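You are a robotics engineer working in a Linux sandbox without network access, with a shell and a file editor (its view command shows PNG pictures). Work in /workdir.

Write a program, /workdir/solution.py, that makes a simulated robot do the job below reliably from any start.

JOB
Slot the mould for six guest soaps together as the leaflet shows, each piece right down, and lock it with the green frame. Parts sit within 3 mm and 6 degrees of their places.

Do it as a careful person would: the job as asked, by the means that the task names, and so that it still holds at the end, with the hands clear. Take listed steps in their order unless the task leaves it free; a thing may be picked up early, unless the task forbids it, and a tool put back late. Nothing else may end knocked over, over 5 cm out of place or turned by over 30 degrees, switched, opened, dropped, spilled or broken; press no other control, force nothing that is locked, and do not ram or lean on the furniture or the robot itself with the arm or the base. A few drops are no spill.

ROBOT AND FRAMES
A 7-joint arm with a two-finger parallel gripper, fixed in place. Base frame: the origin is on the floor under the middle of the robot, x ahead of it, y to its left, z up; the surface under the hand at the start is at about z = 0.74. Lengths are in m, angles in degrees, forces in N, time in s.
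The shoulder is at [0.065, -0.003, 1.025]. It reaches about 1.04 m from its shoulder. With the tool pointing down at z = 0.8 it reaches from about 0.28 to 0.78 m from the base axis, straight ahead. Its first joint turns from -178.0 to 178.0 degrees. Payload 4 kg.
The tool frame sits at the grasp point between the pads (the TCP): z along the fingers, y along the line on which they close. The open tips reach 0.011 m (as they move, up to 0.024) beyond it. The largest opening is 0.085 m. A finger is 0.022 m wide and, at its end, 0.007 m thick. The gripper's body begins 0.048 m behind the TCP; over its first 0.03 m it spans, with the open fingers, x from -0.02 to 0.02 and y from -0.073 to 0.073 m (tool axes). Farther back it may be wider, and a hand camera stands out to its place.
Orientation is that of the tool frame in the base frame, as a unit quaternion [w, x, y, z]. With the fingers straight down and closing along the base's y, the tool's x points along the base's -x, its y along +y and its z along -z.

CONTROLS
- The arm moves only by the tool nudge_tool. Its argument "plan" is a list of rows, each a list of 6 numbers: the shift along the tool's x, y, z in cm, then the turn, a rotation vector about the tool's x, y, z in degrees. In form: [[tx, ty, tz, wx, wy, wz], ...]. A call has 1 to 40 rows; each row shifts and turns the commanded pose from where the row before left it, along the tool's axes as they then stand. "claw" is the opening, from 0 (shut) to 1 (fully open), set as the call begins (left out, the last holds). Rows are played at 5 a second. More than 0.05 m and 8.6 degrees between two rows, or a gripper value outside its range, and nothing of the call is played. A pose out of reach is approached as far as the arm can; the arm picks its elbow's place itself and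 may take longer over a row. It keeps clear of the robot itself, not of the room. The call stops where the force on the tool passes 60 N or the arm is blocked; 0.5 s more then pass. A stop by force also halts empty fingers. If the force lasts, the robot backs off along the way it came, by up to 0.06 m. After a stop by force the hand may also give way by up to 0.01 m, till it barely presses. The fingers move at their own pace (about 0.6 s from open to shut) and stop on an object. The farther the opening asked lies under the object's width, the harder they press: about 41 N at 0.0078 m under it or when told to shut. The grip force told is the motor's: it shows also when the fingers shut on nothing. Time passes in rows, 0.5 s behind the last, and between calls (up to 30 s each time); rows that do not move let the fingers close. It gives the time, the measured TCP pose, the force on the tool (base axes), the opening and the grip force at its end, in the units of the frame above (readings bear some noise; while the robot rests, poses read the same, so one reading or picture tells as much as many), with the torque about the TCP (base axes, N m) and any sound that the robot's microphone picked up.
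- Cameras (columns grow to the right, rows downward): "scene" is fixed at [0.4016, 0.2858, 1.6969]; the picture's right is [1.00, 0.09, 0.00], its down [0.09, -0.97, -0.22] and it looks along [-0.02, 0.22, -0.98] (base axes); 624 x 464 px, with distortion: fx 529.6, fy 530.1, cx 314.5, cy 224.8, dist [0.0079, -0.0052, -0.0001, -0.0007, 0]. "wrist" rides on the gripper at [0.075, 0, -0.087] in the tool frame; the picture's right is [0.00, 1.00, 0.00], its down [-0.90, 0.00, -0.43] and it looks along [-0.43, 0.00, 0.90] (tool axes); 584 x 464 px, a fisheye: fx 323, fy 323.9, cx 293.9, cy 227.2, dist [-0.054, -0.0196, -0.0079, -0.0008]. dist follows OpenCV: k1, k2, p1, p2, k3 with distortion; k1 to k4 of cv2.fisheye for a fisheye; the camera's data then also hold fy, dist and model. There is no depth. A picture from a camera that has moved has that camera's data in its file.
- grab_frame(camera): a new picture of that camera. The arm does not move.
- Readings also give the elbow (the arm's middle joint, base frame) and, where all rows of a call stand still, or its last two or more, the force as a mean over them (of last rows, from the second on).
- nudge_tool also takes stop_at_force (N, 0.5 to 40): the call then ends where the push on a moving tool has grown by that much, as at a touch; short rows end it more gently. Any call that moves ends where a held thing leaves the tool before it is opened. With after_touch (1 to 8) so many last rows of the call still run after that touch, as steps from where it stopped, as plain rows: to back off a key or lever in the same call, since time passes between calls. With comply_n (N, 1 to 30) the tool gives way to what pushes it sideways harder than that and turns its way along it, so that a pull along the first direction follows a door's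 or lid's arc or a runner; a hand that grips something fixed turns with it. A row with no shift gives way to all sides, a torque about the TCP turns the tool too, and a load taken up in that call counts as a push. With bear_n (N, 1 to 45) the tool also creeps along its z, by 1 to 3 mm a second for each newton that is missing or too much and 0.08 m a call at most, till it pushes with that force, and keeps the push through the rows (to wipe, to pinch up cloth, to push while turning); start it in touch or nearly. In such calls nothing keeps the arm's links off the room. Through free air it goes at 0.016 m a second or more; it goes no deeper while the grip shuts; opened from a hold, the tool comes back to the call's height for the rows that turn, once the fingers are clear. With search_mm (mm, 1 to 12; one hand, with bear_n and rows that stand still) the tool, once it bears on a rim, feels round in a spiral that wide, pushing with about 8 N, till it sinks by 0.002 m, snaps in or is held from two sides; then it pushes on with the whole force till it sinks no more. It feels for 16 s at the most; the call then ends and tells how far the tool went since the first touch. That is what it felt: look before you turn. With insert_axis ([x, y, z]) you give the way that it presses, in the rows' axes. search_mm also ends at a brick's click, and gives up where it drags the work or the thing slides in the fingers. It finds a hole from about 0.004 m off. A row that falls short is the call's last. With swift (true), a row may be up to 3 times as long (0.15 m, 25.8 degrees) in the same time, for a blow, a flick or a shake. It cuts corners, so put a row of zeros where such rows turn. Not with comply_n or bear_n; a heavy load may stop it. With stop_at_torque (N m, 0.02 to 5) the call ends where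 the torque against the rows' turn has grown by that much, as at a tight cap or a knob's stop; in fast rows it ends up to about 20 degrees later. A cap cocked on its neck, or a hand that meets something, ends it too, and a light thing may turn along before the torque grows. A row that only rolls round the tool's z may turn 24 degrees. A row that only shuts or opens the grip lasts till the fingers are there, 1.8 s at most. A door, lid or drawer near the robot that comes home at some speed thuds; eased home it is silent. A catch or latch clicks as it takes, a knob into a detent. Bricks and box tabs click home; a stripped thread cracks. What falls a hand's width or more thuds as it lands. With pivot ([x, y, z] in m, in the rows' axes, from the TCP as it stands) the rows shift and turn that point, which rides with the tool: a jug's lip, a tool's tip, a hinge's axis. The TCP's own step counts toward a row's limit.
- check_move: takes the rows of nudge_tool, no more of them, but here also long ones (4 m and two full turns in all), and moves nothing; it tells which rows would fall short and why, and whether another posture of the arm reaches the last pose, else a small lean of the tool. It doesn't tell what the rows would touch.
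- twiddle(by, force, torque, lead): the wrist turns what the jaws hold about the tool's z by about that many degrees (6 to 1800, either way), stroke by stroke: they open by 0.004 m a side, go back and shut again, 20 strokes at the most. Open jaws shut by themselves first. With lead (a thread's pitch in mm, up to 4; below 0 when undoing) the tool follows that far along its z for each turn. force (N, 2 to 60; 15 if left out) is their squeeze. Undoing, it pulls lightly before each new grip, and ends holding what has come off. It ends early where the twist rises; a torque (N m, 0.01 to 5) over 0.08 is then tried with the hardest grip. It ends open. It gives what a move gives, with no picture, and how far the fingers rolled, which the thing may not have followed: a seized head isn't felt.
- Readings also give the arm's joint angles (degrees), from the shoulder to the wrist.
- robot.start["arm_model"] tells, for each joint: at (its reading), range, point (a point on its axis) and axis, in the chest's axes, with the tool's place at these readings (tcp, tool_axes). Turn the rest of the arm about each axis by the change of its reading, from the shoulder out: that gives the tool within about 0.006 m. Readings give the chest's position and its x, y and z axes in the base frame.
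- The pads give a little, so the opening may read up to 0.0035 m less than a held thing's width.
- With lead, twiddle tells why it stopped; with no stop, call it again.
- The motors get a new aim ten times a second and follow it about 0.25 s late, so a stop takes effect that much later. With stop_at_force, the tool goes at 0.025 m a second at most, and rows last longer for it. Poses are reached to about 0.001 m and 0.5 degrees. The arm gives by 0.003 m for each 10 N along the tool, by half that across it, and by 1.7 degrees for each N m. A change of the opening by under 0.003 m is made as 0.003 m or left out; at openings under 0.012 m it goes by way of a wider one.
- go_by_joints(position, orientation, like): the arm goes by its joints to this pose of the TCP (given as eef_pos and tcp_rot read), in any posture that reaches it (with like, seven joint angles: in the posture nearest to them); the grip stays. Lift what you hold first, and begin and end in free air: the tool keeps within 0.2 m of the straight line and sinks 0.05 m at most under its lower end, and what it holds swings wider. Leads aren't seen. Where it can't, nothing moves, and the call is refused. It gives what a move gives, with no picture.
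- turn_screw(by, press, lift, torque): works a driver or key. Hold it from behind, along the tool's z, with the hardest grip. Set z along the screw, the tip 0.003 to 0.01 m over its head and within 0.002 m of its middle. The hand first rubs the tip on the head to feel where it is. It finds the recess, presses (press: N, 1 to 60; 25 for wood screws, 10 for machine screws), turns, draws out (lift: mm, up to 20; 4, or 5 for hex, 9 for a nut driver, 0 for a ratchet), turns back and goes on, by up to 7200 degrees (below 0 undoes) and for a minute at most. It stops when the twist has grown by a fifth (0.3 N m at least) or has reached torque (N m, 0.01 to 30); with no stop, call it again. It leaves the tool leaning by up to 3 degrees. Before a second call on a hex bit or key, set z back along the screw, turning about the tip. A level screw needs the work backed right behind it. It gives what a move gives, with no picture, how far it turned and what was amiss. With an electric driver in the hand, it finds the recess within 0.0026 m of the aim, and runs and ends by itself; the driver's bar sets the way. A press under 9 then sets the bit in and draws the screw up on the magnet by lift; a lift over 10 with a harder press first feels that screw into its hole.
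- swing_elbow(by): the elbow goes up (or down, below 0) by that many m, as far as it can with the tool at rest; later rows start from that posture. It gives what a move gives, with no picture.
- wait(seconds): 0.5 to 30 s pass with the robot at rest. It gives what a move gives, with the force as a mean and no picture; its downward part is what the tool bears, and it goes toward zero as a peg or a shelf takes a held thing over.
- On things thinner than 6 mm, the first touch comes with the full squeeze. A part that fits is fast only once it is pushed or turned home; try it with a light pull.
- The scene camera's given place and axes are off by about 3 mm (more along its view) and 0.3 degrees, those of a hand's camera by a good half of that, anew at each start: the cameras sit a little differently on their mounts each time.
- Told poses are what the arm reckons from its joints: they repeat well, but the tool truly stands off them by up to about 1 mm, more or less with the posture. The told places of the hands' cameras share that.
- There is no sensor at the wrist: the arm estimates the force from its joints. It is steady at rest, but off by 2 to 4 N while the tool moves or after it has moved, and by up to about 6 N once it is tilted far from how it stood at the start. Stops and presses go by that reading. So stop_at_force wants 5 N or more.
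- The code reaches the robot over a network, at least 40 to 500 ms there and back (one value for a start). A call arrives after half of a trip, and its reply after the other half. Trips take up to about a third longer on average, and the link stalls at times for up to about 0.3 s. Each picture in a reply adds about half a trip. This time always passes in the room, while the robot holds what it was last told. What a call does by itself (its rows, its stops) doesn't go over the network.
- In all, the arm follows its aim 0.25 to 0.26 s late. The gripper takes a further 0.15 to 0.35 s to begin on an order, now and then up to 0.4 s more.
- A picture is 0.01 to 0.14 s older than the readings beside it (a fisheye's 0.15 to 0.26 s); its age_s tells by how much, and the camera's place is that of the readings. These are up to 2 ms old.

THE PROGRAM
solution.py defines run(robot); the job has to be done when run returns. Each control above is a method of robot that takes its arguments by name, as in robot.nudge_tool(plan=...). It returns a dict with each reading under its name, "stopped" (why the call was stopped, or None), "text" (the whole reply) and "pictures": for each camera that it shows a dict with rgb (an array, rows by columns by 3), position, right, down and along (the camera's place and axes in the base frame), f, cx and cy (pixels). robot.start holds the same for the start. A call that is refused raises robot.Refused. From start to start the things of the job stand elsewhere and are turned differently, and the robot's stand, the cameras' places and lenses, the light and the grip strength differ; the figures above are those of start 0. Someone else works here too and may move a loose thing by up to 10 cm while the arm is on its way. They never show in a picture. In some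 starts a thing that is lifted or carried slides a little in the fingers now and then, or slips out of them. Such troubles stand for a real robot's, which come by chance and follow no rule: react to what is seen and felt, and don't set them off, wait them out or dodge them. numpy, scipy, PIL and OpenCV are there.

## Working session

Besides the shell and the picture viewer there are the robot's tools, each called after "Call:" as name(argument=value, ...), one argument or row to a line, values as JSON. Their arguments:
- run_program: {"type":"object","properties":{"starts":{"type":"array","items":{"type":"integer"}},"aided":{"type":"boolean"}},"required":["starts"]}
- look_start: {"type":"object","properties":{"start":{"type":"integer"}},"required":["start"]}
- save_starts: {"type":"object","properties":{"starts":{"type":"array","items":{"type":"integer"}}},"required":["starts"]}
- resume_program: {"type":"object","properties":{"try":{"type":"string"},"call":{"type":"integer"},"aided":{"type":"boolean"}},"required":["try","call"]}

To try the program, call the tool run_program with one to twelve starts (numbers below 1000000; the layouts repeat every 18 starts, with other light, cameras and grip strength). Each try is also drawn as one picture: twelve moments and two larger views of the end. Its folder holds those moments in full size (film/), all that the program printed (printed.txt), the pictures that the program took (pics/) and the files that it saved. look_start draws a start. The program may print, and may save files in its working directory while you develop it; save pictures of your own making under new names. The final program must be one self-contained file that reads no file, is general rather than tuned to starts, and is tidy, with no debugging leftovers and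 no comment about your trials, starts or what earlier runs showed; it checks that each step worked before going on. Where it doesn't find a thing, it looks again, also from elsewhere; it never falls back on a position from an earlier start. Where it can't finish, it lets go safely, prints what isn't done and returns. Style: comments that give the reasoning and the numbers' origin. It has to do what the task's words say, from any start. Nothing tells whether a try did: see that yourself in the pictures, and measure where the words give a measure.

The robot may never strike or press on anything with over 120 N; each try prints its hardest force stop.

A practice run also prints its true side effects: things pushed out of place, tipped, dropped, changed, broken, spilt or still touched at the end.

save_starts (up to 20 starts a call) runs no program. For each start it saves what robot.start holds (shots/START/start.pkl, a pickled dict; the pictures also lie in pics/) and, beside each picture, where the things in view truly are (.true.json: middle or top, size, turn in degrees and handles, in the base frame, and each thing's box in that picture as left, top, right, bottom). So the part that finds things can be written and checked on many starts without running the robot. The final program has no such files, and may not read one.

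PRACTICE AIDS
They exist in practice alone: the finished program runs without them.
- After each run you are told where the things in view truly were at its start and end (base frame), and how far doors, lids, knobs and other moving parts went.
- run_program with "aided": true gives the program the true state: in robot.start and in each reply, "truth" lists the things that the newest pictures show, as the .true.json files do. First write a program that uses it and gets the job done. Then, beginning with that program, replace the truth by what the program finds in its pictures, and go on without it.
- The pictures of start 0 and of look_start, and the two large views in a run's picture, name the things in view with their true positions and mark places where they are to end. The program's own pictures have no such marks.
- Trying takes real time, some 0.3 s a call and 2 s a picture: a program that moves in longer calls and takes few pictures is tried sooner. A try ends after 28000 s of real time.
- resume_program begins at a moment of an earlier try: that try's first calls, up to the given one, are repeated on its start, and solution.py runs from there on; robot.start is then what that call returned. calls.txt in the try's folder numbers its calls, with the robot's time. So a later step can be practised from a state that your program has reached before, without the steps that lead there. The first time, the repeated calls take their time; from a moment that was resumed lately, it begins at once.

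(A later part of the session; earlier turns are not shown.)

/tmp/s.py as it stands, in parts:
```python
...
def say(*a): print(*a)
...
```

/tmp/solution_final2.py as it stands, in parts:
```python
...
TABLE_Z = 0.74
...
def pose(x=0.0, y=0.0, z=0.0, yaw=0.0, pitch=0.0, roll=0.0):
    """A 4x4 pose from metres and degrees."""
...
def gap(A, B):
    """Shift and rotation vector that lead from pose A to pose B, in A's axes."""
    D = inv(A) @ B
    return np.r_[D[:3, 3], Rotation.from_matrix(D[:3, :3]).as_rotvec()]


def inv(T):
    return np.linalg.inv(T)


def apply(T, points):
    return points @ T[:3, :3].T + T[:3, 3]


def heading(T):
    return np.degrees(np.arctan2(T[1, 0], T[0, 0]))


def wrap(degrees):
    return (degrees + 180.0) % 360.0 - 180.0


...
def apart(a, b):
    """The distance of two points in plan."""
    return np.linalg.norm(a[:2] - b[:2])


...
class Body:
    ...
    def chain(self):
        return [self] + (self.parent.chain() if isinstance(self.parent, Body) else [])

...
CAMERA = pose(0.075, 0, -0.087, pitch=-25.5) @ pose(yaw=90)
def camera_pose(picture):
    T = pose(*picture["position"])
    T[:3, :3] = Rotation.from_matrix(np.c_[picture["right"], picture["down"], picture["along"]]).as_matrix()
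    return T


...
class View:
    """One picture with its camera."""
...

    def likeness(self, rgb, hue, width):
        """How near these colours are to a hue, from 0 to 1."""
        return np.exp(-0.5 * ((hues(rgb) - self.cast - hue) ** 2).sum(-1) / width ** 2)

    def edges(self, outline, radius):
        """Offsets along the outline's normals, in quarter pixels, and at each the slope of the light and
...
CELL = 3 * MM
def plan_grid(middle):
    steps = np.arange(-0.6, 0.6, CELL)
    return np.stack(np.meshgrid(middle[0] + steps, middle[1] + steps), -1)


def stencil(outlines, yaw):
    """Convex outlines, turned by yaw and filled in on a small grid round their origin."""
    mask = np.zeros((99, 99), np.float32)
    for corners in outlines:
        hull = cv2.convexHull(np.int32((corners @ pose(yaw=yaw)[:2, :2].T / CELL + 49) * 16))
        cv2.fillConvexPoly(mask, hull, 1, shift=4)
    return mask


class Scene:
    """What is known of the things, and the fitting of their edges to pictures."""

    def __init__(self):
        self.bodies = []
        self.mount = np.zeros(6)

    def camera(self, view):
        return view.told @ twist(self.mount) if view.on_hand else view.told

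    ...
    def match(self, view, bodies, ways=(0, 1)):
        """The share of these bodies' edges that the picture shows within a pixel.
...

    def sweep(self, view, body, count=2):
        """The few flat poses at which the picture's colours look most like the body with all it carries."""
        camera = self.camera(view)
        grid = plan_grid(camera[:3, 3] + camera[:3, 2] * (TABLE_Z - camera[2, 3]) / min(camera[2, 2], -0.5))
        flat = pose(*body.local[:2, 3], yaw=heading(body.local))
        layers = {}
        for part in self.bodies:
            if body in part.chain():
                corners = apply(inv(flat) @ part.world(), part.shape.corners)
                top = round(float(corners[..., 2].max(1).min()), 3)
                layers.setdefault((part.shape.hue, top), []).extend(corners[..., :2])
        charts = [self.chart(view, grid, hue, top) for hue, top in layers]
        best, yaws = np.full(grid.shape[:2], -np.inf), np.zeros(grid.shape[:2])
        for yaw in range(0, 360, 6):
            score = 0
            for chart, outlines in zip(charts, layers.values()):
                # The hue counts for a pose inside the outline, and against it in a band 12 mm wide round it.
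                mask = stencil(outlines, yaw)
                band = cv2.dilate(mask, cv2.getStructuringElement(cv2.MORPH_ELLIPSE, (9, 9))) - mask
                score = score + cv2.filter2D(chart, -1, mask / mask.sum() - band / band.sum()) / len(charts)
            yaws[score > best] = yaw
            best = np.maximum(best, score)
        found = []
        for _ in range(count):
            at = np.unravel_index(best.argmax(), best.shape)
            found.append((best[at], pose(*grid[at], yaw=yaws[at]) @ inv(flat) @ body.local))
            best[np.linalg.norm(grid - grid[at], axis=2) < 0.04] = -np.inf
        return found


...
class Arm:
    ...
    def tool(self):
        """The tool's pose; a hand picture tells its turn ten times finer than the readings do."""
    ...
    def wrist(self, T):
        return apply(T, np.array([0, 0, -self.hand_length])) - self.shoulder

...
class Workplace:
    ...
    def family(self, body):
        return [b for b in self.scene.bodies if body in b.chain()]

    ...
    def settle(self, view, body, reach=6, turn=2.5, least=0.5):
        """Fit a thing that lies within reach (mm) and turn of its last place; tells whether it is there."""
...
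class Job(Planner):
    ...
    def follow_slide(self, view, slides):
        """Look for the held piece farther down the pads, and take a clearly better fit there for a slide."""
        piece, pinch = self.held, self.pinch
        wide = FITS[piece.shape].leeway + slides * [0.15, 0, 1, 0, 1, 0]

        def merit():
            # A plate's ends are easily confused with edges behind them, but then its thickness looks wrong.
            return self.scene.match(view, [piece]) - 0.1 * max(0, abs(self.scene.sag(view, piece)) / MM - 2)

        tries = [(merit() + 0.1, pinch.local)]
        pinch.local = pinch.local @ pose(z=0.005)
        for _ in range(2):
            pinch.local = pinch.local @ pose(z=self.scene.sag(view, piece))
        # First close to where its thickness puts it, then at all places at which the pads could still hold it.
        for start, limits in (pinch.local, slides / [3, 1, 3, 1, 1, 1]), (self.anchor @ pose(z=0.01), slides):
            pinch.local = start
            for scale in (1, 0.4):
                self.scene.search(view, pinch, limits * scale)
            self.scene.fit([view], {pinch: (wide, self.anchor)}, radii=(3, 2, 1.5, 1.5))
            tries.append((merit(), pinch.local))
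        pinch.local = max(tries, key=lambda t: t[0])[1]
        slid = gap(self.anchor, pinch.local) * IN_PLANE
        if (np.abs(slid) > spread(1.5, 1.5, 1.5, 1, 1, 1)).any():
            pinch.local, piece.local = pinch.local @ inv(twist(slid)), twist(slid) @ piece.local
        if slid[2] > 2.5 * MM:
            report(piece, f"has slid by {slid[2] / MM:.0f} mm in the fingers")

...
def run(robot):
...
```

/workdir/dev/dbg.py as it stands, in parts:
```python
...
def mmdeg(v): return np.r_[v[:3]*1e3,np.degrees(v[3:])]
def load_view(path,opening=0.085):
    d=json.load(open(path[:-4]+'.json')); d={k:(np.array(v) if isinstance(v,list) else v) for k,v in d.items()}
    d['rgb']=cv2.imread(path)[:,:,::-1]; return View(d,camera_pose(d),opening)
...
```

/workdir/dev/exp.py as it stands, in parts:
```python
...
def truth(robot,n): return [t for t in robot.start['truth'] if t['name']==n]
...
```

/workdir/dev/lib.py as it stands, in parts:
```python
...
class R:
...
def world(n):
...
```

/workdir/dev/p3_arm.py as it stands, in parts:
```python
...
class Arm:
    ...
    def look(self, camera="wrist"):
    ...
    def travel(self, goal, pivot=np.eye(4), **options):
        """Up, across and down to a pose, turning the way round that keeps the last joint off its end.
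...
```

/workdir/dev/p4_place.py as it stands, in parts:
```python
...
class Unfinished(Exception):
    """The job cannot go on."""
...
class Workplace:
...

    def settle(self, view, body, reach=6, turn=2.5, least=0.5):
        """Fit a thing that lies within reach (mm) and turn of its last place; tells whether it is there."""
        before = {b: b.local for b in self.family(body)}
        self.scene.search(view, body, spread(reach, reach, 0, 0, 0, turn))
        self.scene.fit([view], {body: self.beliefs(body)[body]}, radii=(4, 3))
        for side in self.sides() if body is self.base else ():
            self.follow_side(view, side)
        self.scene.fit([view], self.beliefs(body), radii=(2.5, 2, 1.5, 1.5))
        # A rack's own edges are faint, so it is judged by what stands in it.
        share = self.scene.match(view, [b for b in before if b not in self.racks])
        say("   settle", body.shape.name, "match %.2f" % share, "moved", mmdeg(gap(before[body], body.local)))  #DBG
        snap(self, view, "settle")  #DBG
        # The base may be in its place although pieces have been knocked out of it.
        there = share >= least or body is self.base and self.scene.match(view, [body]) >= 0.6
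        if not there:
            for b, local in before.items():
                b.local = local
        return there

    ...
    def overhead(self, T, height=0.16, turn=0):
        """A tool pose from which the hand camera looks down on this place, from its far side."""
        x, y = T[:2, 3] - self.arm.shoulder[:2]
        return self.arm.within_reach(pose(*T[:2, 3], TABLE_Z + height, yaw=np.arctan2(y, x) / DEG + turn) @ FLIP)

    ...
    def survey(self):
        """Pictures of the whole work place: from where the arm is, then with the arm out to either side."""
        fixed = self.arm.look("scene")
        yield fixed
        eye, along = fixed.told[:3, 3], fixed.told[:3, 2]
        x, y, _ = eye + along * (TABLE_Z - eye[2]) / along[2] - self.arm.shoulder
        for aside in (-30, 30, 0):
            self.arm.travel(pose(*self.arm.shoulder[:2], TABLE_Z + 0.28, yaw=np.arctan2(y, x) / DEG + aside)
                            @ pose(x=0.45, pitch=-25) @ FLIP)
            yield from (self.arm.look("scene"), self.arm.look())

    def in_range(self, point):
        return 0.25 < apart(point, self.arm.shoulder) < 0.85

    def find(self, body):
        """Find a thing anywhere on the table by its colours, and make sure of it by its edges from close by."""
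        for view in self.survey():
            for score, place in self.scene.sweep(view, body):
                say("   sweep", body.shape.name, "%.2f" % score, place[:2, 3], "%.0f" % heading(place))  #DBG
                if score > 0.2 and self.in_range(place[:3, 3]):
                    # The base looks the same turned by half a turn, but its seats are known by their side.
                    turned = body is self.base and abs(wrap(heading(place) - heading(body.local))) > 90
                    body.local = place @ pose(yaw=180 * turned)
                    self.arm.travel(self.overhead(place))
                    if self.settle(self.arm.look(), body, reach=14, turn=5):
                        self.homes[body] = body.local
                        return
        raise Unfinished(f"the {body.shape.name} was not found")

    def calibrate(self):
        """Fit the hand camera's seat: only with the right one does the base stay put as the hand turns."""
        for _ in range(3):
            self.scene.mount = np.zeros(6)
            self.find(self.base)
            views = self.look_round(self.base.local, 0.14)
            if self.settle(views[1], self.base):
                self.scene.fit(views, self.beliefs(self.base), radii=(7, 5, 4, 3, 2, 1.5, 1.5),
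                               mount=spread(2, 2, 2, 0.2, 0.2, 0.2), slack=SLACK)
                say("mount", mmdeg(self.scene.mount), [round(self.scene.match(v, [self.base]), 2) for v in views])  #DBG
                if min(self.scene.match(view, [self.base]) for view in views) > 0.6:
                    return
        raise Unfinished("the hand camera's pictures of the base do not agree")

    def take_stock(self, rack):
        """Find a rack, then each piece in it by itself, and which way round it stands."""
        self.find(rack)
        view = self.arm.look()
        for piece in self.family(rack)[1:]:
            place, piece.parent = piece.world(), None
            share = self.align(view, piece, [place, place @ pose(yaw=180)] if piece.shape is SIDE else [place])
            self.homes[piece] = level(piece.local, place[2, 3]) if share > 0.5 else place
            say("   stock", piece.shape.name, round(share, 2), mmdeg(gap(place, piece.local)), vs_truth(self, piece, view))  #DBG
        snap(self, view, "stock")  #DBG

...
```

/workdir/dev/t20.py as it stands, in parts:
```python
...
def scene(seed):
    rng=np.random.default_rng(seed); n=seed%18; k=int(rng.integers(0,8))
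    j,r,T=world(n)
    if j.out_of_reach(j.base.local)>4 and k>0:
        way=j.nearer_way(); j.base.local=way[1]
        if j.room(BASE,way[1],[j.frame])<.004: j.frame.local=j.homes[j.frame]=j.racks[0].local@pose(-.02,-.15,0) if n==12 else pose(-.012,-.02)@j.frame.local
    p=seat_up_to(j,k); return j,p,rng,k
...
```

Call:
save_starts(
  starts=[2040,2041,2042,2043,2044,2045,2046,2047,2048,2049,2050,2051,2052,2053,2054,2055,2056,2057,2058,2059],
)

```text
shots/2040: start.pkl, pics/000_scene.true.json, pics/000_wrist.true.json
shots/2041: start.pkl, pics/000_scene.true.json, pics/000_wrist.true.json
shots/2042: start.pkl, pics/000_scene.true.json, pics/000_wrist.true.json
shots/2043: start.pkl, pics/000_scene.true.json, pics/000_wrist.true.json
shots/2044: start.pkl, pics/000_scene.true.json, pics/000_wrist.true.json
shots/2045: start.pkl, pics/000_scene.true.json, pics/000_wrist.true.json
shots/2046: start.pkl, pics/000_scene.true.json, pics/000_wrist.true.json
shots/2047: start.pkl, pics/000_scene.true.json, pics/000_wrist.true.json
shots/2048: start.pkl, pics/000_scene.true.json, pics/000_wrist.true.json
shots/2049: start.pkl, pics/000_scene.true.json, pics/000_wrist.true.json
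shots/2050: start.pkl, pics/000_scene.true.json, pics/000_wrist.true.json
shots/2051: start.pkl, pics/000_scene.true.json, pics/000_wrist.true.json
shots/2052: start.pkl, pics/000_scene.true.json, pics/000_wrist.true.json
shots/2053: start.pkl, pics/000_scene.true.json, pics/000_wrist.true.json
shots/2054: start.pkl, pics/000_scene.true.json, pics/000_wrist.true.json
shots/2055: start.pkl, pics/000_scene.true.json, pics/000_wrist.true.json
shots/2056: start.pkl, pics/000_scene.true.json, pics/000_wrist.true.json
shots/2057: start.pkl, pics/000_scene.true.json, pics/000_wrist.true.json
shots/2058: start.pkl, pics/000_scene.true.json, pics/000_wrist.true.json
shots/2059: start.pkl, pics/000_scene.true.json, pics/000_wrist.true.json
```

View /workdir/runs/036_start1037/film.png

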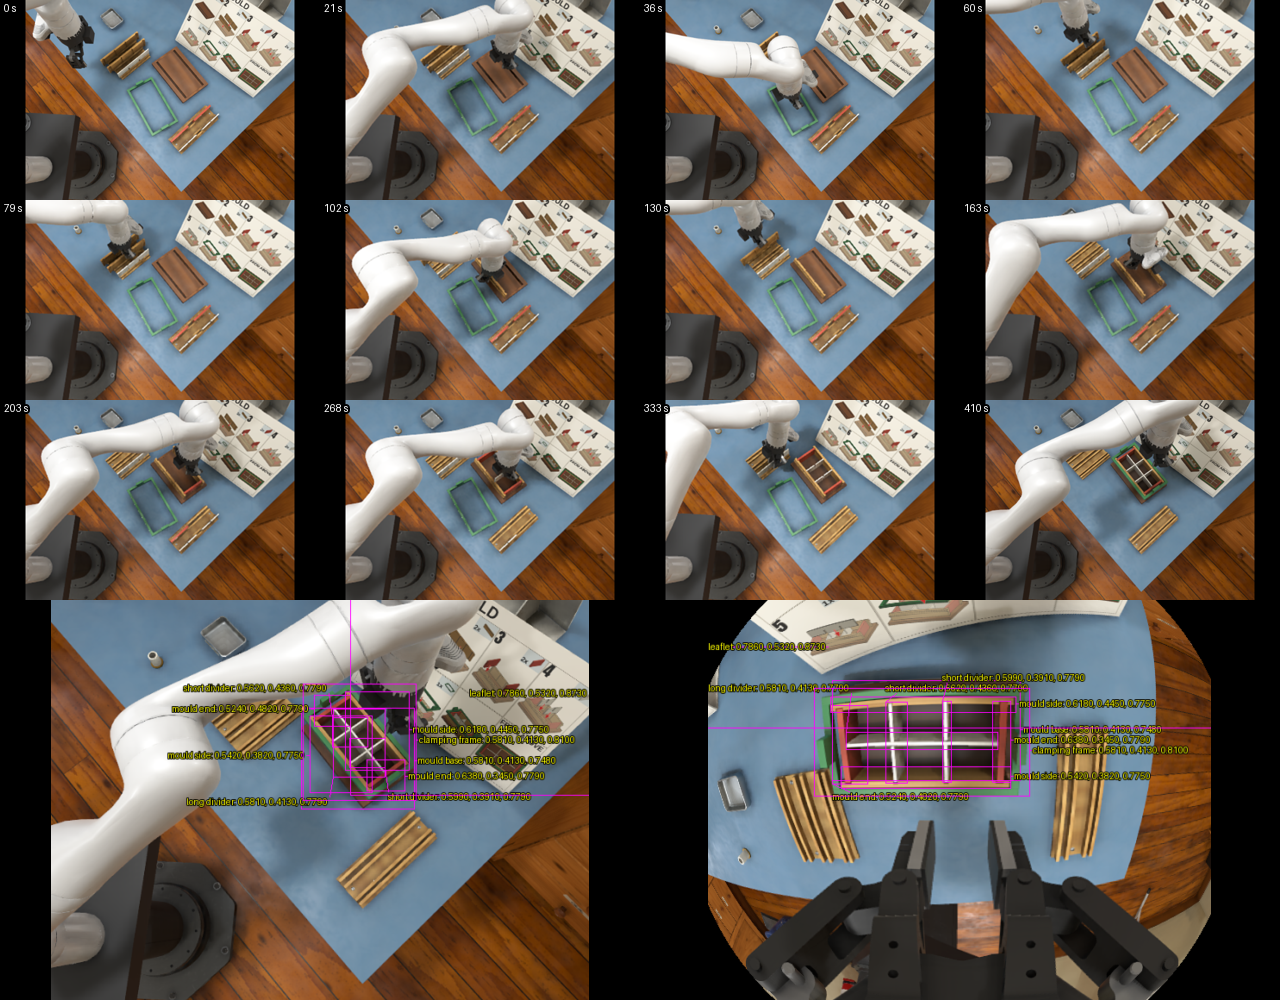

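View /workdir/runs/036_start1009/film.png

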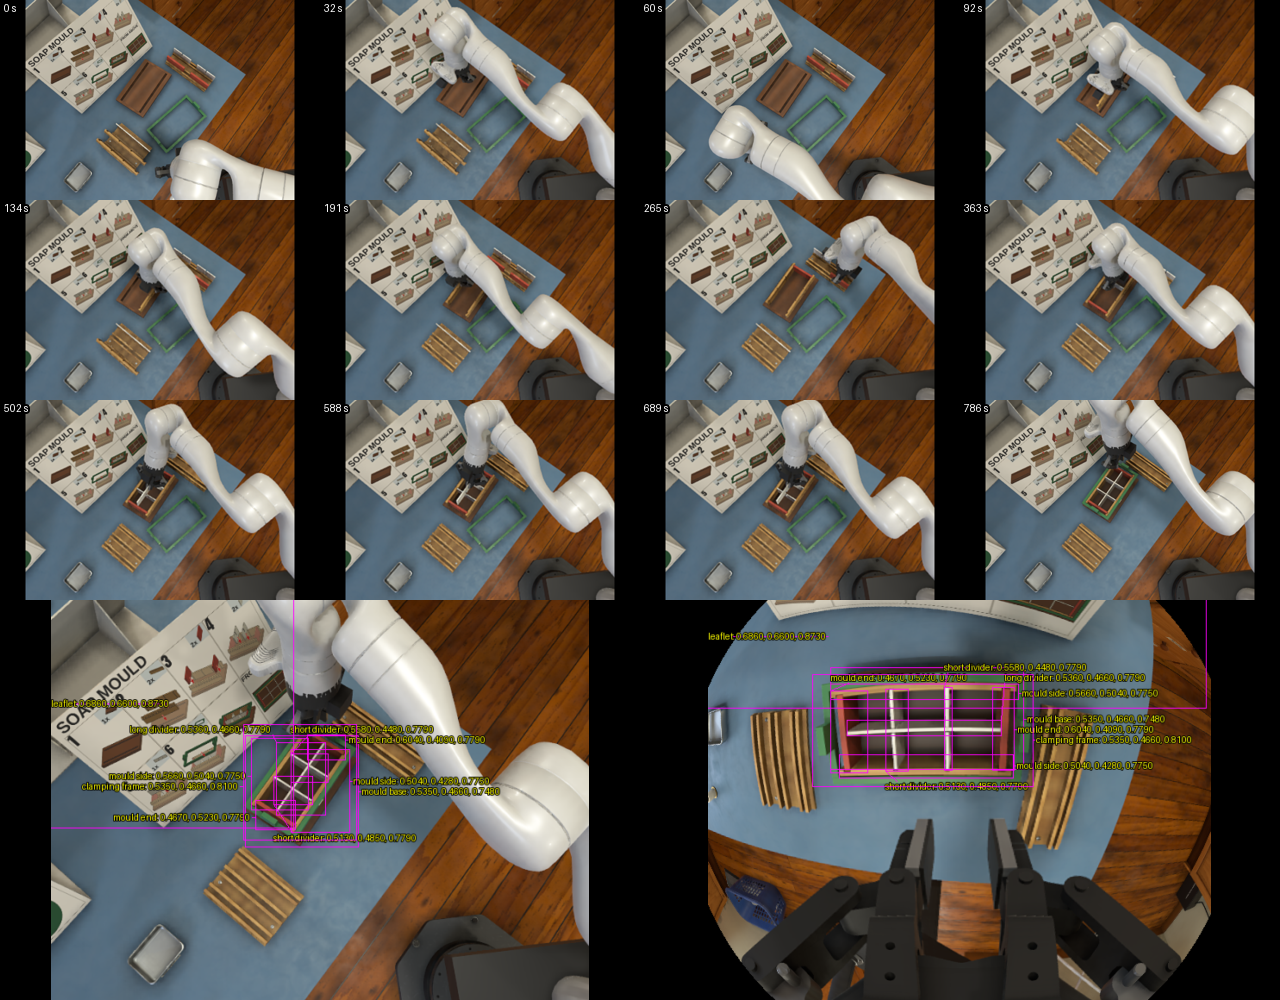

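View /workdir/runs/036_start1010/film.png

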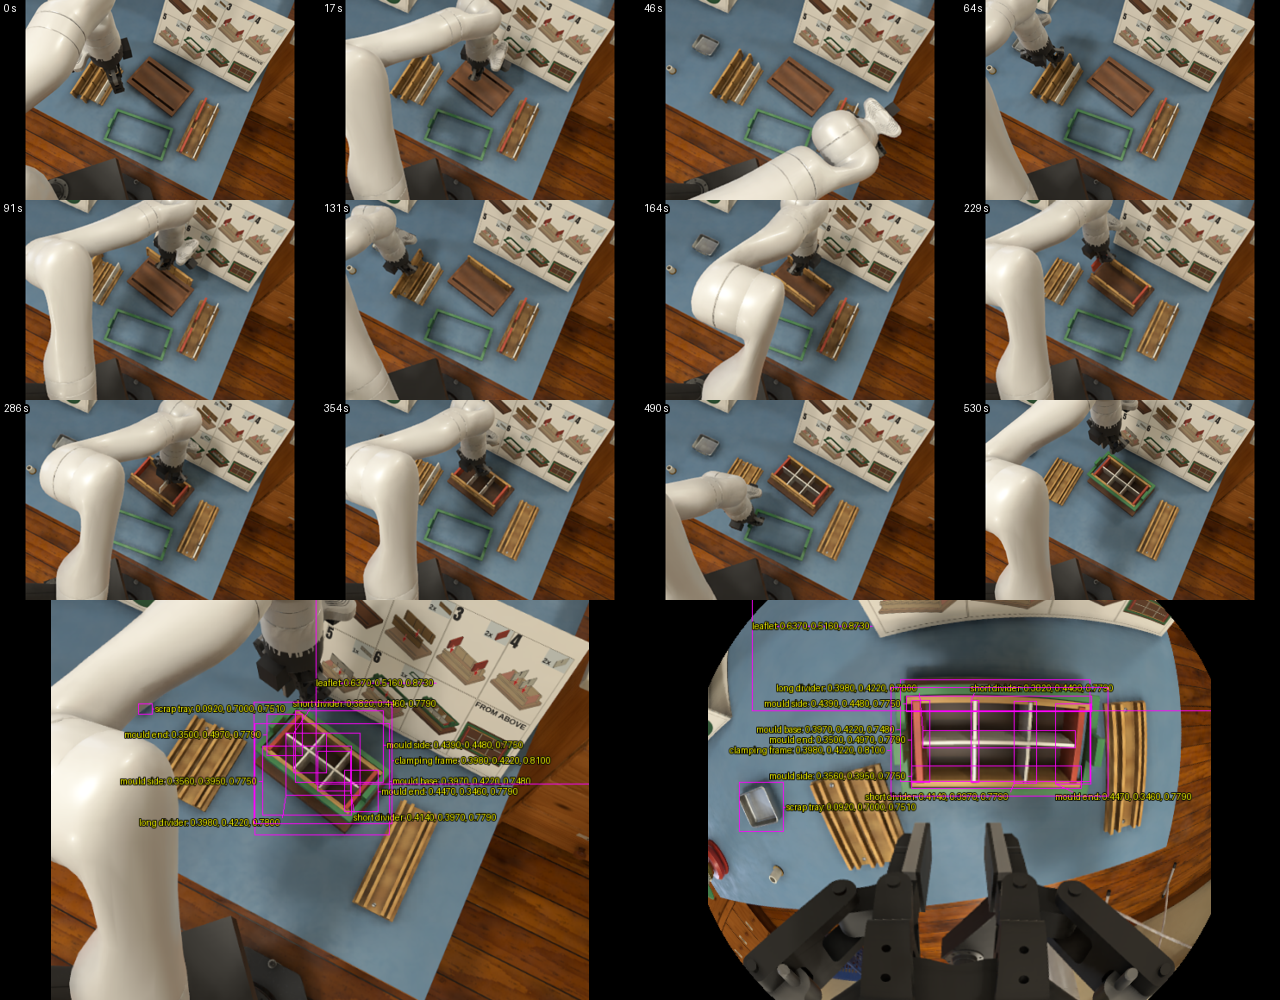

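```bash
cd /tmp/scratch; nproc; cat > /workdir/dev/t43.py <<'E'
exec(open('/workdir/dev/lib.py').read())
from multiprocessing import Pool
cv2.setNumThreads(1)
def one(n):
    try: truth,r,T=world(n)
    except Exception as e:
        try: truth,_,_=world(n%18); r=R(); r.start=pickle.load(open(f'/workdir/shots/{n}/start.pkl','rb'))
        except Exception: return None
    j=Job(r); p=r.start['pictures']['scene']; v=View(p,camera_pose(p),.085); out=[]
    for body,tr in ((j.base,truth.base),(j.frame,truth.frame),(j.racks[0],truth.racks[0]),(j.racks[1],truth.racks[1])):
        t=time.time(); c=j.scene.sweep(v,body); t=time.time()-t
        g=mmdeg(gap(tr.local,c[0][1])); yaw=wrap(heading(c[0][1])-heading(tr.local))
        if body not in j.racks: yaw=wrap(2*yaw)/2
        out.append((c[0][0],g[0],g[1],yaw,t))
    return n,np.degrees(np.arccos(-v.told[2,2])),np.array(out)
if __name__=='__main__':
    res=[x for x in Pool(4).map(one,[1011]+list(range(2000,2060))) if x]
    A=np.array([x[2] for x in res]); bad=(np.abs(A[...,1:3]).max(2)>11)|(np.abs(A[...,3])>5)
    for (n,tilt,o),b in sorted(zip(res,bad),key=lambda x:x[0][1]):
        if b.any(): print(n,'tilt %2.0f'%tilt,' | '.join('%.2f %4.0f %4.0f %4.0f'%tuple(k[:4])+' *'[int(x)] for k,x in zip(o,b)))
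    print(len(res),'bad',bad.sum(0),'tilts',np.percentile([x[1] for x in res],[0,25,50,75,100]),'median err',np.median(np.abs(A[...,1:3]).max(2),0),'score p5/50',np.percentile(A[...,0],[5,50],axis=0).tolist(),'time',A[...,4].mean(0))
E
time python3 /workdir/dev/t43.py
```

```text
2
2030 tilt  8 0.85   -1   -1    2  | 0.04 -819  156  -44* | 0.41    2   -3    3  | 0.43    0   -0    3 
2004 tilt  9 0.86   -4   -8    0  | 0.46   -4  -10    0  | 0.45   13   -5    3* | 0.46    9   -4    3 
2056 tilt 15 0.82    4    0    1  | 0.52   -6   -1    0  | 0.21   16    2    3* | 0.42    1    5   -3 
2054 tilt 19 0.77   -3   10   -3  | 0.50    4    7    2  | 0.19  -32  395   -4* | 0.43  -10    2    3 
2043 tilt 20 0.83   -2   11    0* | 0.54    4    7    3  | 0.43   -9   -1    3  | 0.34   -7    2    3 
1011 tilt 47 0.77  -17   -0    1* | 0.52    8    4   -1  | 0.25   12   17   -3* | 0.29   -4   14    3*
2001 tilt 50 0.71   -7    2    1  | 0.60    8    2   -1  | 0.22   18  -43 -177* | 0.27    2    9    3 
2038 tilt 51 0.47    4   -6    1  | 0.53   -1    5    0  | 0.22    5    3    3  | 0.28    7  -45 -177*
2009 tilt 58 0.53    6    9    2  | 0.43   -1   -7    3  | 0.21 -397  506  -39* | 0.21   -5  -43 -177*
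61 bad [2 1 6 3] tilts [ 8.26 13.1  16.21 19.69 58.19] median err [4.87 5.04 5.69 4.85] score p5/50 [[0.7563914060592651, 0.3436032831668854, 0.21912261843681335, 0.2765657901763916], [0.8467522263526917, 0.4821746349334717, 0.3869842290878296, 0.41431358456611633]] time [1.24 1.22 3.41 3.35]
real	2m27.542s
user	4m45.626s
sys	0m4.111s
```

```bash
cd /workdir; mkdir -p dev_old36; cp dev/p*.py dev_old36/; cp solution.py dev_old36/solution_final2.py; grep -n "stencil\|plan_grid\|\.sweep(\|\.chart(" dev/p*.py
python3 - <<'E'
p='/workdir/dev/p2_vision.py'; s=open(p).read()
a=s.index('def stencil('); b=s.index('class Scene:')
s=s[:a]+'''def stencil(outlines):
    """Convex outlines, filled in on a small grid round their origin."""
    mask = np.zeros((119, 119), np.float32)
    for corners in outlines:
        cv2.fillConvexPoly(mask, cv2.convexHull(np.int32((corners / CELL + 59) * 16)), 1, shift=4)
    return mask


'''+s[b:]
a=s.index('    def sweep('); b=s.index('            yaws[score > best] = yaw')
s=s[:a]+'''    def sweep(self, view, body, middle):
        """The two flat poses, up to 0.6 m from a point, at which the picture's colours look most like the
        body with all it carries. A slant view shows its walls too, so it is drawn as seen at that point."""
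        eye, grid = self.camera(view)[:3, 3], plan_grid(middle)
        flat = pose(*body.local[:2, 3], yaw=heading(body.local))
        layers = {}
        for part in self.bodies:
            if body in part.chain():
                layers.setdefault(part.shape.hue, []).extend(apply(inv(flat) @ part.world(), part.shape.corners))
        heights = [np.mean(boxes, axis=(0, 1))[2] for boxes in layers.values()]
        charts = [self.chart(view, grid, hue, z) for hue, z in zip(layers, heights)]
        best, yaws = np.full(grid.shape[:2], -np.inf), np.zeros(grid.shape[:2])
        for yaw in range(0, 360, 6):
            score = 0
            for chart, boxes, z in zip(charts, layers.values(), heights):
                rays = apply(pose(*middle[:2], yaw=yaw), np.array(boxes)) - eye
                mask = stencil((eye + rays * (z - eye[2]) / rays[..., 2:] - middle)[..., :2])
                # The hue counts for a pose inside the outline, and against it in a band 12 mm wide round it.
                band = cv2.dilate(mask, cv2.getStructuringElement(cv2.MORPH_ELLIPSE, (9, 9))) - mask
                score = score + cv2.filter2D(chart, -1, mask / mask.sum() - band / band.sum()) / len(charts)
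'''+s[b:]
s=s.replace("        for _ in range(count):\n            at =","        for _ in range(2):\n            at =")
s=s.replace('''    def likeness(self, rgb, hue, width):''','''    def focus(self):
        """The point of the table's plane that the middle of the picture shows."""
        eye, along = self.told[:3, 3], self.told[:3, 2]
        return eye + along * (TABLE_Z - eye[2]) / min(along[2], -0.3)

    def likeness(self, rgb, hue, width):''')
open(p,'w').write(s)
E
sed -i 's/c=j.scene.sweep(v,body);/c=j.scene.sweep(v,body,v.focus());/; s/Pool(4)/Pool(2)/' dev/t43.py; cd /tmp/scratch; time python3 /workdir/dev/t43.py
```

```text
dev/p2_vision.py:144:def plan_grid(middle):
dev/p2_vision.py:149:def stencil(outlines, yaw):
dev/p2_vision.py:330:        grid = plan_grid(camera[:3, 3] + camera[:3, 2] * (TABLE_Z - camera[2, 3]) / min(camera[2, 2], -0.5))
dev/p2_vision.py:338:        charts = [self.chart(view, grid, hue, top) for hue, top in layers]
dev/p2_vision.py:344:                mask = stencil(outlines, yaw)
dev/p4_place.py:170:            for score, place in self.scene.sweep(view, body):
dev/p5_plan.py:245:        grid = plan_grid(self.base.local[:2, 3])
dev/p5_plan.py:248:        bare = np.max([self.scene.chart(view, grid, BLUE, TABLE_Z) for view in views], axis=0) > 0.5
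dev/p5_plan.py:270:            room = cv2.erode(clearances, np.uint8(stencil([apply(turned, shape.points)[:, :2]], 0)))[::2, ::2]
2030 tilt  8 0.84   -1   -1    2  | 0.04 -821  158  -44* | 0.52    2   -3    3  | 0.40    0   -0    3 
2014 tilt 14 0.85    6   11   -2* | 0.47    6    9    2  | 0.36   -9    9    3  | 0.48  -11    7   -3*
2045 tilt 14 0.85   -3   10    2  | 0.46    5   -9   -3  | 0.51   -8   -7    3  | 0.40  -12   -2    3*
2056 tilt 15 0.82    4    0    1  | 0.48   -3   -2    0  | 0.27   20    2   -3* | 0.37    1    5   -3 
2039 tilt 17 0.80   -7   -5   -1  | 0.49   12    3   -1* | 0.32   -1   10    3  | 0.44   -3   13    3*
2054 tilt 19 0.78    1   11    3  | 0.47    2    9    2  | 0.31  -11   -2   -4  | 0.33  -12    0   -3*
2022 tilt 20 0.82   -6   -2    0  | 0.48   -6   -3    0  | 0.46   -0  -12   -3* | 0.28    4   -7   -3 
2050 tilt 21 0.84    8   -6   -2  | 0.48   11   -6    2* | 0.41    8   12    3* | 0.44    6   11    3*
2035 tilt 24 0.79   -7    6   -3  | 0.49   -8    4    1  | 0.52   -7  -12    3* | 0.37   -5   -4   -3 
1011 tilt 47 0.86  -14   -2    1* | 0.43   13    4   -1* | 0.38   -5   13    3* | 0.37   -7   20    3*
2001 tilt 50 0.74   -7    4    1  | 0.45    8    2   -1  | 0.43   -3    4   -3  | 0.21    2   13   -3*
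2009 tilt 58 0.60    8   11    2* | 0.37   -6  -14   -3* | 0.36  -13    7    3* | 0.38  -11   11    3 
61 bad [3 5 6 7] tilts [ 8.26 13.1  16.21 19.69 58.19] median err [4.7  4.36 5.69 5.11] score p5/50 [[0.7756984233856201, 0.3405415415763855, 0.3233511745929718, 0.2921329736709595], [0.8397445678710938, 0.44976118206977844, 0.4688224494457245, 0.4039555788040161]] time [0.72 0.72 1.38 1.99]
real	2m33.117s
user	4m48.594s
sys	0m4.087s
```

```bash
cd /workdir; python3 - <<'E'
p='/workdir/dev/p5_plan.py'; s=open(p).read()
s=s.replace("stencil([apply(turned, shape.points)[:, :2]], 0)","stencil([apply(turned, shape.points)[:, :2]])"); open(p,'w').write(s)
E
sed -n 236,285p dev/p5_plan.py; ls runs | tr '\n' ' '; grep -l "is not where it was last seen" runs/*/printed.txt | while read f; do echo $f $(grep "is not where" $f | sort | uniq -c); done
cd /tmp/scratch; cat > /workdir/dev/t44.py <<'E'
exec(open('/workdir/dev/lib.py').read())
from multiprocessing import Pool
cv2.setNumThreads(1)
snap=lambda *a:None; say=lambda *a:None
def closeups(run):
    n=int(run.split('start')[1])%18; truth,r,_=world(n); got={}
    for f in sorted(glob.glob(f'/workdir/runs/{run}/pics/*wrist.json'))[1:32]:
        d=json.load(open(f)); T=camera_pose(d)@inv(CAMERA)
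        if abs(T[2,3]-0.9)>.004:
            if T[2,3]<.85: break
            continue
        for k,b in enumerate((truth.base,truth.frame,*truth.racks)):
            if apart(T[:3,3],b.local[:3,3])<.06: got.setdefault(k,f[:-4]+'png')
    return truth,r,got
def one(run):
    truth,r,got=closeups(run); out=[]
    for k,f in got.items():
        j=Job(r); things=(j.base,j.frame,*j.racks); trs=(truth.base,truth.frame,*truth.racks)
        for b,t in list(zip(things,trs))[:k]: b.local=t.local
        body,tr=things[k],trs[k]; v=load_view(f,.026)
        c=j.scene.sweep(v,body,np.r_[v.tool[:2,3],TABLE_Z]); g=mmdeg(gap(tr.local,c[0][1])); yaw=wrap(heading(c[0][1])-heading(tr.local))
        if k<2: yaw=wrap(2*yaw)/2
        body.local=c[0][1]; ok=j.settle(v,body,reach=14,turn=5,least=0); e=mmdeg(gap(tr.local,body.local))
        sh=lambda:[j.scene.match(v,[p]) for p in j.family(body) if p not in j.racks]
        right=sh(); wrong=[]
        for y in {2:(-.044,0),3:(-.046,0,.046)}.get(k,()):
            body.local=tr.local@pose(y=y,yaw=180); j.settle(v,body,reach=14,turn=5,least=0); wrong.append(sh())
        out.append((run,k,c[0][0],c[1][0],g[0],g[1],yaw,e[0],e[1],right,wrong))
    return out
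if __name__=='__main__':
    runs=[os.path.basename(d) for d in sorted(glob.glob('/workdir/runs/0*')) if os.path.basename(d)>='022' and 'start' in d and os.path.isdir(d+'/pics')]
    res=sum(Pool(2).map(one,runs),[]); pickle.dump(res,open('t44.pkl','wb'))
    for k in range(4):
        A=[x for x in res if x[1]==k]; N=np.array([x[2:9] for x in A])
        print('thing',k,len(A),'score min %.2f'%N[:,0].min(),'margin min %.2f'%(N[:,0]-N[:,1]).min(),'sweep err max',np.abs(N[:,2:5]).max(0),'fit err max',np.abs(N[:,5:]).max(0))
        S=np.sort([x[9] for x in A],1); print('   right: min by rank',S.min(0),'median',np.median(S,0))
        if k>1:
            W=np.sort([x[10] for x in A],2); print('   wrong: max by rank',W.max(0).tolist())
        for x in A:
            if max(abs(x[4]),abs(x[5]))>9 or abs(x[6])>5 or min(x[9])<.5: print('    ',x[0],np.array(x[2:9]),np.array(x[9]))
E
time python3 /workdir/dev/t44.py
```

```text
                if grasp is not None:
                    found.append((grasp.cost + 80 * place[2, 3], place))
            if len(found) == 12:
                break
        say("   shelves", np.sort([f[0] - 80 * TABLE_Z for f in found]))  #DBG
        return [place for _, place in sorted(found, key=lambda f: f[0])]

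    def clearances(self):
        """A grid on the table, and for each node how many mm it is from any unknown thing."""
        grid = plan_grid(self.base.local[:2, 3])
        # Only the fixed camera looks down steeply enough not to see under the rims of things.
        views = [view for view in self.survey() if not view.on_hand]
        bare = np.max([self.scene.chart(view, grid, BLUE, TABLE_Z) for view in views], axis=0) > 0.5
        eye = views[0].told[:3, 3]
        rays = np.c_[grid.reshape(-1, 2), np.full(bare.size, TABLE_Z)] - eye
        known = np.any([body.shape.hit(body.world(), eye, rays) < 1 for body in self.scene.bodies], axis=0)
        bare = cv2.medianBlur(bare | cv2.dilate(np.uint8(known).reshape(bare.shape), np.ones((7, 7))), 3)
        # The table's edge needs no berth: a strip of 21 mm beyond it counts as bare.
        outline = max(cv2.findContours(bare, cv2.RETR_EXTERNAL, cv2.CHAIN_APPROX_SIMPLE)[0], key=cv2.contourArea)
        beyond = cv2.dilate(1 - cv2.fillConvexPoly(0 * bare, cv2.convexHull(outline), 1), np.ones((3, 3)))
        bare |= beyond & (cv2.distanceTransform(beyond, cv2.DIST_L2, 5) * CELL < 0.024)
        return grid, np.uint8(np.minimum(cv2.distanceTransform(bare, cv2.DIST_L2, 5) * CELL / MM, 99))

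    def bare_places(self, piece, stances, table, avoid=()):
        """Places on the bare table for a piece in one of these stances: roomy ones near its home first."""
        shape, home, grid, clearances, options = piece.shape, self.homes[piece], table[0], table[1].copy(), []
        # A plate needs room for the fingers at its edges.
        berth = 0.01 if shape is FRAME else 0.025
        for other in self.others(piece) + list(avoid):
            box = np.array(list(product(*zip(other.shape.low - berth, other.shape.high + berth))))
            nodes = np.rint((apply(other.world(), box)[:, :2] - grid[0, 0]) / CELL)
            cv2.fillConvexPoly(clearances, cv2.convexHull(np.int32(nodes)), 0)
        for stance, turn in product(stances, range(-180, 180, 10)):
            turned = pose(z=TABLE_Z, yaw=heading(home) + turn) @ stance
            room = cv2.erode(clearances, np.uint8(stencil([apply(turned, shape.points)[:, :2]])))[::2, ::2]
            # The fixed camera errs by about 5 mm; from 18 mm on, more room is no better.
            spots, lack = grid[::2, ::2][room > 5], 18 - np.minimum(room[room > 5], 18)
            costs = np.linalg.norm(spots - home[:2, 3], axis=1) + abs(turn) * 0.5 * MM + lack * 0.05
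            # The best in each 4 cm square will do: where the arm fails, it would fail next to it too.
            order = np.argsort(costs)
            firsts = np.unique(spots[order] // 0.04, axis=0, return_index=True)[1]
            options += [(costs[n], spots[n], turned) for n in order[firsts]]
        options.sort(key=lambda o: o[0])
        return (pose(*spot) @ turned for _, spot, turned in options if self.easily_reached(spot))

    def routes(self, piece, avoid, misses):
        """Lots of grasps on a stray, each with the places to which they should take it, the best first.

        Taken over its top edge, a plate can be stood in its rack. One that lies flat is first taken by its
        edges and laid on a shelf. One that can be taken in neither way is first laid flat on the table.
002_start9 003_start9 004_start9 005_start9 006_start9 007_start9 008_start0 009_start13 010_start13 011_start13 012_start13 013_start13 014_start13 014_start4 015_start13 015_start4 016_start2 016_start4 016_start5 016_start6 017_start4 017_start5 018_start0 018_start1 018_start12 018_start8 019_start8 020_start2 020_start6 021_start26 021_start30 022_start2 022_start6 023_start6 024_start6 025_start6 026_start6 027_start44 027_start48 028_start3 028_start7 029_start16 029_start17 030_start11 030_start17 031_start11 032_start11 033_start1017 033_start1018 034_start1008 034_start1021 034_start1022 034_start1023 035_start1019 035_start1020 035_start1024 035_start1025 036_start1009 036_start1010 036_start1011 036_start1037 runs/036_start1011/printed.txt 1 The short divider is not where it was last seen.
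thing 0 8 score min 0.60 margin min 0.15 sweep err max [3.37 1.92 3.  ] fit err max [2.08 1.75]
   right: min by rank [0.94] median [0.99]
thing 1 8 score min 0.47 margin min 0.24 sweep err max [2.98 2.89 3.  ] fit err max [2.25 1.51]
   right: min by rank [0.96] median [0.98]
thing 2 8 score min 0.34 margin min 0.10 sweep err max [5.1  7.2  3.88] fit err max [1.28 2.55]
   right: min by rank [0.64 0.87 0.96] median [0.86 0.95 0.98]
   wrong: max by rank [[0.017594701603262295, 0.6267206652138466, 0.725223740430589], [0.10782883126720207, 0.3165396472975985, 0.530865430476679]]
thing 3 8 score min 0.31 margin min 0.06 sweep err max [3.37 2.6  3.44] fit err max [2.11 1.45]
   right: min by rank [0.44 0.87 0.96 0.97] median [0.86 0.95 0.99 1.  ]
   wrong: max by rank [[0.10236166199858482, 0.25682434894606077, 0.9380506988043057, 0.9936415716226344], [0.08698937072378797, 0.11253803433733466, 0.18479834057316483, 0.23609571820158098], [0.001403787118758603, 0.0032184723221993393, 0.9931420313021786, 1.0000000000000002]]
     035_start1019 [ 0.35  0.26 -1.96 -2.2  -3.44 -2.11 -1.45] [0.44 0.97 0.94 1.  ]
     036_start1037 [0.31 0.24 2.34 1.37 2.56 0.53 0.01] [0.49 0.87 0.97 0.96]
real	0m34.993s
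user	1m6.153s
sys	0m0.634s
```

```bash
cd /workdir; python3 - <<'E'
p='/workdir/dev/p4_place.py'; s=open(p).read()
def rep(a,b):
    global s
    assert s.count(a)==1,a
    s=s.replace(a,b)
rep('''    def settle(self, view, body, reach=6, turn=2.5, least=0.5):''','''    def shows(self, view, body, least):
        """Whether the picture bears out where a thing is believed to be."""
        family = self.family(body)
        if body in self.racks:
            # A rack's own edges are faint, and turned round it still fits half of its pieces. The two worst
            # tell: their shares add up to about 1.8 if it is right, and to 0.6 at the most if it is turned.
            return sum(sorted(self.scene.match(view, [piece]) for piece in family[1:])[:2]) > 0.8
        # The base may be in its place although pieces have been knocked out of it.
        return self.scene.match(view, family) >= least or body is self.base and self.scene.match(view, [body]) >= 0.6

    def settle(self, view, body, reach=6, turn=2.5, least=0.5):''')
rep('''        # A rack's own edges are faint, so it is judged by what stands in it.
        share = self.scene.match(view, [b for b in before if b not in self.racks])
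        say("   settle", body.shape.name, "match %.2f" % share, "moved", mmdeg(gap(before[body], body.local)))  #DBG
        snap(self, view, "settle")  #DBG
        # The base may be in its place although pieces have been knocked out of it.
        there = share >= least or body is self.base and self.scene.match(view, [body]) >= 0.6
''','''        say("   settle", body.shape.name, "match %.2f" % self.scene.match(view, [b for b in before if b not in self.racks]), "moved", mmdeg(gap(before[body], body.local)))  #DBG
        snap(self, view, "settle")  #DBG
        there = self.shows(view, body, least)
''')
rep('''        eye, along = fixed.told[:3, 3], fixed.told[:3, 2]
        x, y, _ = eye + along * (TABLE_Z - eye[2]) / along[2] - self.arm.shoulder
''','''        x, y, _ = fixed.focus() - self.arm.shoulder
''')
a=s.index('    def find(self, body):'); b=s.index('    def calibrate(')
s=s[:a]+'''    def sightings(self, body):
        """Places at which a thing may be by its colours, each with a picture from above it."""
        for view in self.survey():
            for score, rough in self.scene.sweep(view, body, view.focus()):
                say("   sweep", body.shape.name, "%.2f" % score, rough[:2, 3], "%.0f" % heading(rough))  #DBG
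                if score > 0.15 and self.in_range(rough[:3, 3]):
                    self.arm.travel(self.overhead(rough))
                    above = self.arm.look()
                    # Seen from afar and aslant it may be 2 cm off, so it is first looked for anew.
                    for _, place in self.scene.sweep(above, body, rough[:3, 3]):
                        if apart(place[:3, 3], rough[:3, 3]) < 0.12:
                            yield place, above
                    yield rough, above

    def find(self, body):
        """Find a thing anywhere on the table, and make sure of it by its edges."""
        last = heading(body.local)
        for place, view in self.sightings(body):
            # The base looks the same turned by half a turn, but its seats are known by their side.
            turned = body is self.base and abs(wrap(heading(place) - last)) > 90
            body.local = place @ pose(yaw=180 * turned)
            if self.settle(view, body, reach=14, turn=5):
                self.homes[body] = body.local
                return
        raise Unfinished(f"the {body.shape.name} was not found")

'''+s[b:]
rep('''        self.find(rack)
        view = self.arm.look()
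''','''        self.find(rack)
        self.arm.travel(self.overhead(rack.local))
        view = self.arm.look()
''')
open(p,'w').write(s)
E
sed -n 78,330p dev/p3_arm.py
```

```text
    # ------------------------------------------------------------ reach

    def wrist(self, T):
        return apply(T, np.array([0, 0, -self.hand_length])) - self.shoulder

    def spare(self, T):
        """How much longer the arm is than this pose needs."""
        return self.upper + self.fore - np.linalg.norm(self.wrist(T))

    def swivel(self, T):
        """The last joint's angle at a pose that points down, with the elbow straight up; it ends at 175."""
        x, y, _ = self.wrist(T)
        return wrap(heading(T) - np.arctan2(y, x) / DEG)

    def joints(self, T):
        """The joint angles at any pose, with the elbow straight up and the wrist bent its usual way."""
        x, y, z = wrist = self.wrist(T)
        upper, fore, bearing = self.upper, self.fore, np.arctan2(y, x) / DEG
        elbow = np.arccos(np.clip((wrist @ wrist - upper ** 2 - fore ** 2) / (2 * upper * fore), -1, 1))
        lift = np.arctan2(np.hypot(x, y), z) - np.arctan2(fore * np.sin(elbow), upper + fore * np.cos(elbow))
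        forearm = pose(yaw=bearing, pitch=(lift + elbow) / DEG)
        roll, bend, spin = Rotation.from_matrix((inv(forearm) @ T)[:3, :3]).as_euler("ZYZ", degrees=True)
        return np.array([bearing, lift / DEG, 0, elbow / DEG, -roll, bend, wrap(180 - spin)])

    def forward(self, joints):
        """The tool's pose at these joint angles."""
        bearing, lift, swing, elbow, roll, bend, spin = joints
        return (pose(*self.shoulder, bearing, lift) @ pose(0, 0, self.upper, -swing, elbow)
                @ pose(0, 0, self.fore, -roll, bend) @ pose(0, 0, self.hand_length, 180 - spin))

    def within_reach(self, T):
        """The pose, drawn in towards the shoulder as far as it must be to leave the elbow a little bent."""
        wrist = self.wrist(T)
        most = np.sqrt(max((self.upper + self.fore - 0.008) ** 2 - wrist[2] ** 2, 0.01))
        return pose(*(wrist[:2] * min(0, most / np.hypot(*wrist[:2]) - 1))) @ T

    def aloft(self, T):
        return self.within_reach(raised(T, max(0, SWING_Z - T[2, 3])))

    def manages(self, T):
        """Whether the arm can come down to a pose from aloft with some degrees left in every joint,
        and without the wrist coming straight, where it would spin round. Moves by the joints don't go
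        behind the shoulder."""
        if self.spare(T) < 0.01 or self.wrist(T)[0] < 0:
            return False
        low, high = self.joints(T), self.joints(self.aloft(T))
        return (np.abs(low - high).max() < 60
                and all(j[3] < 138 and 12 < j[5] < 114 and np.abs(j).max() < 166 for j in (low, high)))

    # ------------------------------------------------------------ moves

    def play(self, rows, **options):
        """Play rows; tells whether they ran to their end."""
        for first in range(0, len(rows), 40):
            plan = rows[first:first + 40]
            self.reading, self.seen = self.robot.nudge_tool(plan=plan, **options), None
            if self.reading.get("sound") or "heard" in self.reading["text"]: say("   SOUND", self.reading.get("sound"), [l for l in self.reading["text"].split("\n") if "heard" in l or "sound" in l])  #DBG
            path = [self.aim]
            for row in plan:
                start, way = path[-1], np.r_[np.divide(row[:3], 100), np.multiply(row[3:], DEG)]
                path += [start @ twist(way * share) for share in (0.25, 0.5, 0.75, 1)]
            self.aim = path[-1]
            done = not self.reading["stopped"] and "out of reach" not in self.reading["text"]
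            if not done:
                say("   stopped:", (self.reading["stopped"] or "")[:70], self.reading["wrist_force"], [l for l in self.reading["text"].split("\n") if "reach" in l], self.reading["joint angles"])  #DBG
                # After a touch the commanded pose stays on the rows' line, as far along as the tool got.
                misses = [np.linalg.norm(gap(T, self.tool) * [1, 1, 1, 0.1, 0.1, 0.1]) for T in path]
                self.aim = path[np.argmin(misses)] if min(misses) < 3 * MM else self.tool
            self.check_hold()
            if not done:
                return False
        return True

    def move(self, *poses, step=0.04, turn=7.0, **options):
        """Go through these poses in straight lines, by at most step and turn a row."""
        rows, here = [], self.aim
        for goal in poses:
            start, way = here, gap(here, goal)
            count = int(max(1, np.ceil(np.linalg.norm(way[:3]) / step),
                            np.ceil(np.linalg.norm(way[3:]) / DEG / turn)))
            for k in range(1, count + 1):
                there = start @ twist(way * k / count)
                row = gap(here, there)
                rows.append([float(v) for v in np.r_[row[:3] * 100, row[3:] / DEG]])
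                here = there
        return self.play(rows + [STILL], **options)

    def grip(self, opening):
        self.holding = False
        self.play([STILL], claw=claw(opening))

    def trim(self):
        """In free air, learn from where the tool landed.

        The arm lands in steps of about a millimetre, so only half of a small miss is taken for real.
        """
        miss = gap(self.aim, self.tool)
        small = np.linalg.norm(miss[:3]) < 1.3 * MM and np.linalg.norm(miss[3:]) < 0.7 * DEG
        self.aim = self.aim @ twist(miss * (0.5 if small else 1))

    def halfway(self, joints):
        """A posture half way to these joint angles, in which the tool stays over the straight line."""
        mean = (self.reading["joint angles"] + joints) / 2
        middle = raised((self.tool + self.forward(joints)) / 2, 0.04)[:3, 3]

        def posture(angles):
            return np.r_[angles[:2], 0, angles[2], mean[4:]]
        return posture(least_squares(lambda angles: self.forward(posture(angles))[:3, 3] - middle,
                                     [mean[0], 20, 90], bounds=([-175, -30, 10], [175, 70, 135])).x)

    def swing(self, joints, splits=3):
        """Go by the joints to a posture in free air; tells whether the arm got there with its elbow up.
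        A way that is refused is gone in two halves."""
        goal = self.forward(joints)
        try:
            self.reading, self.seen = self.robot.go_by_joints(
                position=goal[:3, 3].tolist(), like=joints.tolist(),
                orientation=np.roll(Rotation.from_matrix(goal[:3, :3]).as_quat(), 1).tolist()), None
        except self.robot.Refused:
            say("   swing refused", joints.round())  #DBG
            return splits > 0 and self.swing(self.halfway(joints), splits - 1) and self.swing(joints, splits - 1)
        self.aim = self.tool
        say("   swung", joints.round(), self.reading["joint angles"], self.reading["clock"], self.reading["stopped"])  #DBG
        self.check_hold()
        return np.linalg.norm(gap(goal, self.tool)[:3]) < 0.01 and abs(self.reading["joint angles"][2]) < 30

    def straighten(self):
        """Bring the arm into its plain posture: pointing down at half reach, with room in every joint."""
        return self.swing(np.array([np.clip(self.joints(self.tool)[0], -85, 85), 19, 0, 79, 0, 82, 90]))

    def reach_round(self, goal, **options):
        """Up, round by the joints, and down. Straight lines between poses that lean far would wind the wrist up."""
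        self.move(self.aloft(self.aim), **options)
        over = self.joints(self.aloft(goal))
        if not (self.swing(over) or self.straighten() and self.swing(over)):
            return False
        done = self.move(goal, step=0.02)
        self.trim()
        return done

    def travel(self, goal, pivot=np.eye(4), **options):
        """Up, across and down to a pose, turning the way round that keeps the last joint off its end.

        The pivot, a pose in the tool frame, goes across in a straight line.
        """
        if angle(self.aim[:3, 2], [0, 0, -1]) > 28 and self.reach_round(self.within_reach(goal), **options):
            return True
        here = self.aim
        height = max(TRAVEL_Z, here[2, 3], goal[2, 3])
        first, last = raised(here, height - here[2, 3]) @ pivot, raised(goal, height - goal[2, 3]) @ pivot
        swivel, joint = self.swivel(here), self.reading["joint angles"][6]
        if abs(swivel - joint) > 180:
            swivel += 360 * np.sign(joint - swivel)
        orbit = wrap(heading(goal) - self.swivel(goal) - heading(here) + self.swivel(here))
        turn = self.swivel(goal) - swivel + orbit
        lean = Rotation.from_matrix((inv(pose(yaw=turn) @ here) @ goal)[:3, :3]).as_rotvec()
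        count = int(max(1, np.ceil(np.linalg.norm(last[:3, 3] - first[:3, 3]) / 0.03), np.ceil(abs(turn) / 6.5)))
        poses = []
        for share in np.linspace(0, 1, count + 1):
            T = pose(yaw=turn * share) @ here @ twist(np.r_[0, 0, 0, lean * share]) @ pivot
            T[:3, 3] = first[:3, 3] + share * (last[:3, 3] - first[:3, 3])
            poses.append(self.within_reach(T @ inv(pivot)))
        done = self.move(*poses, self.within_reach(goal), step=0.04, turn=8.0, **options)
        self.trim()
        return done
```

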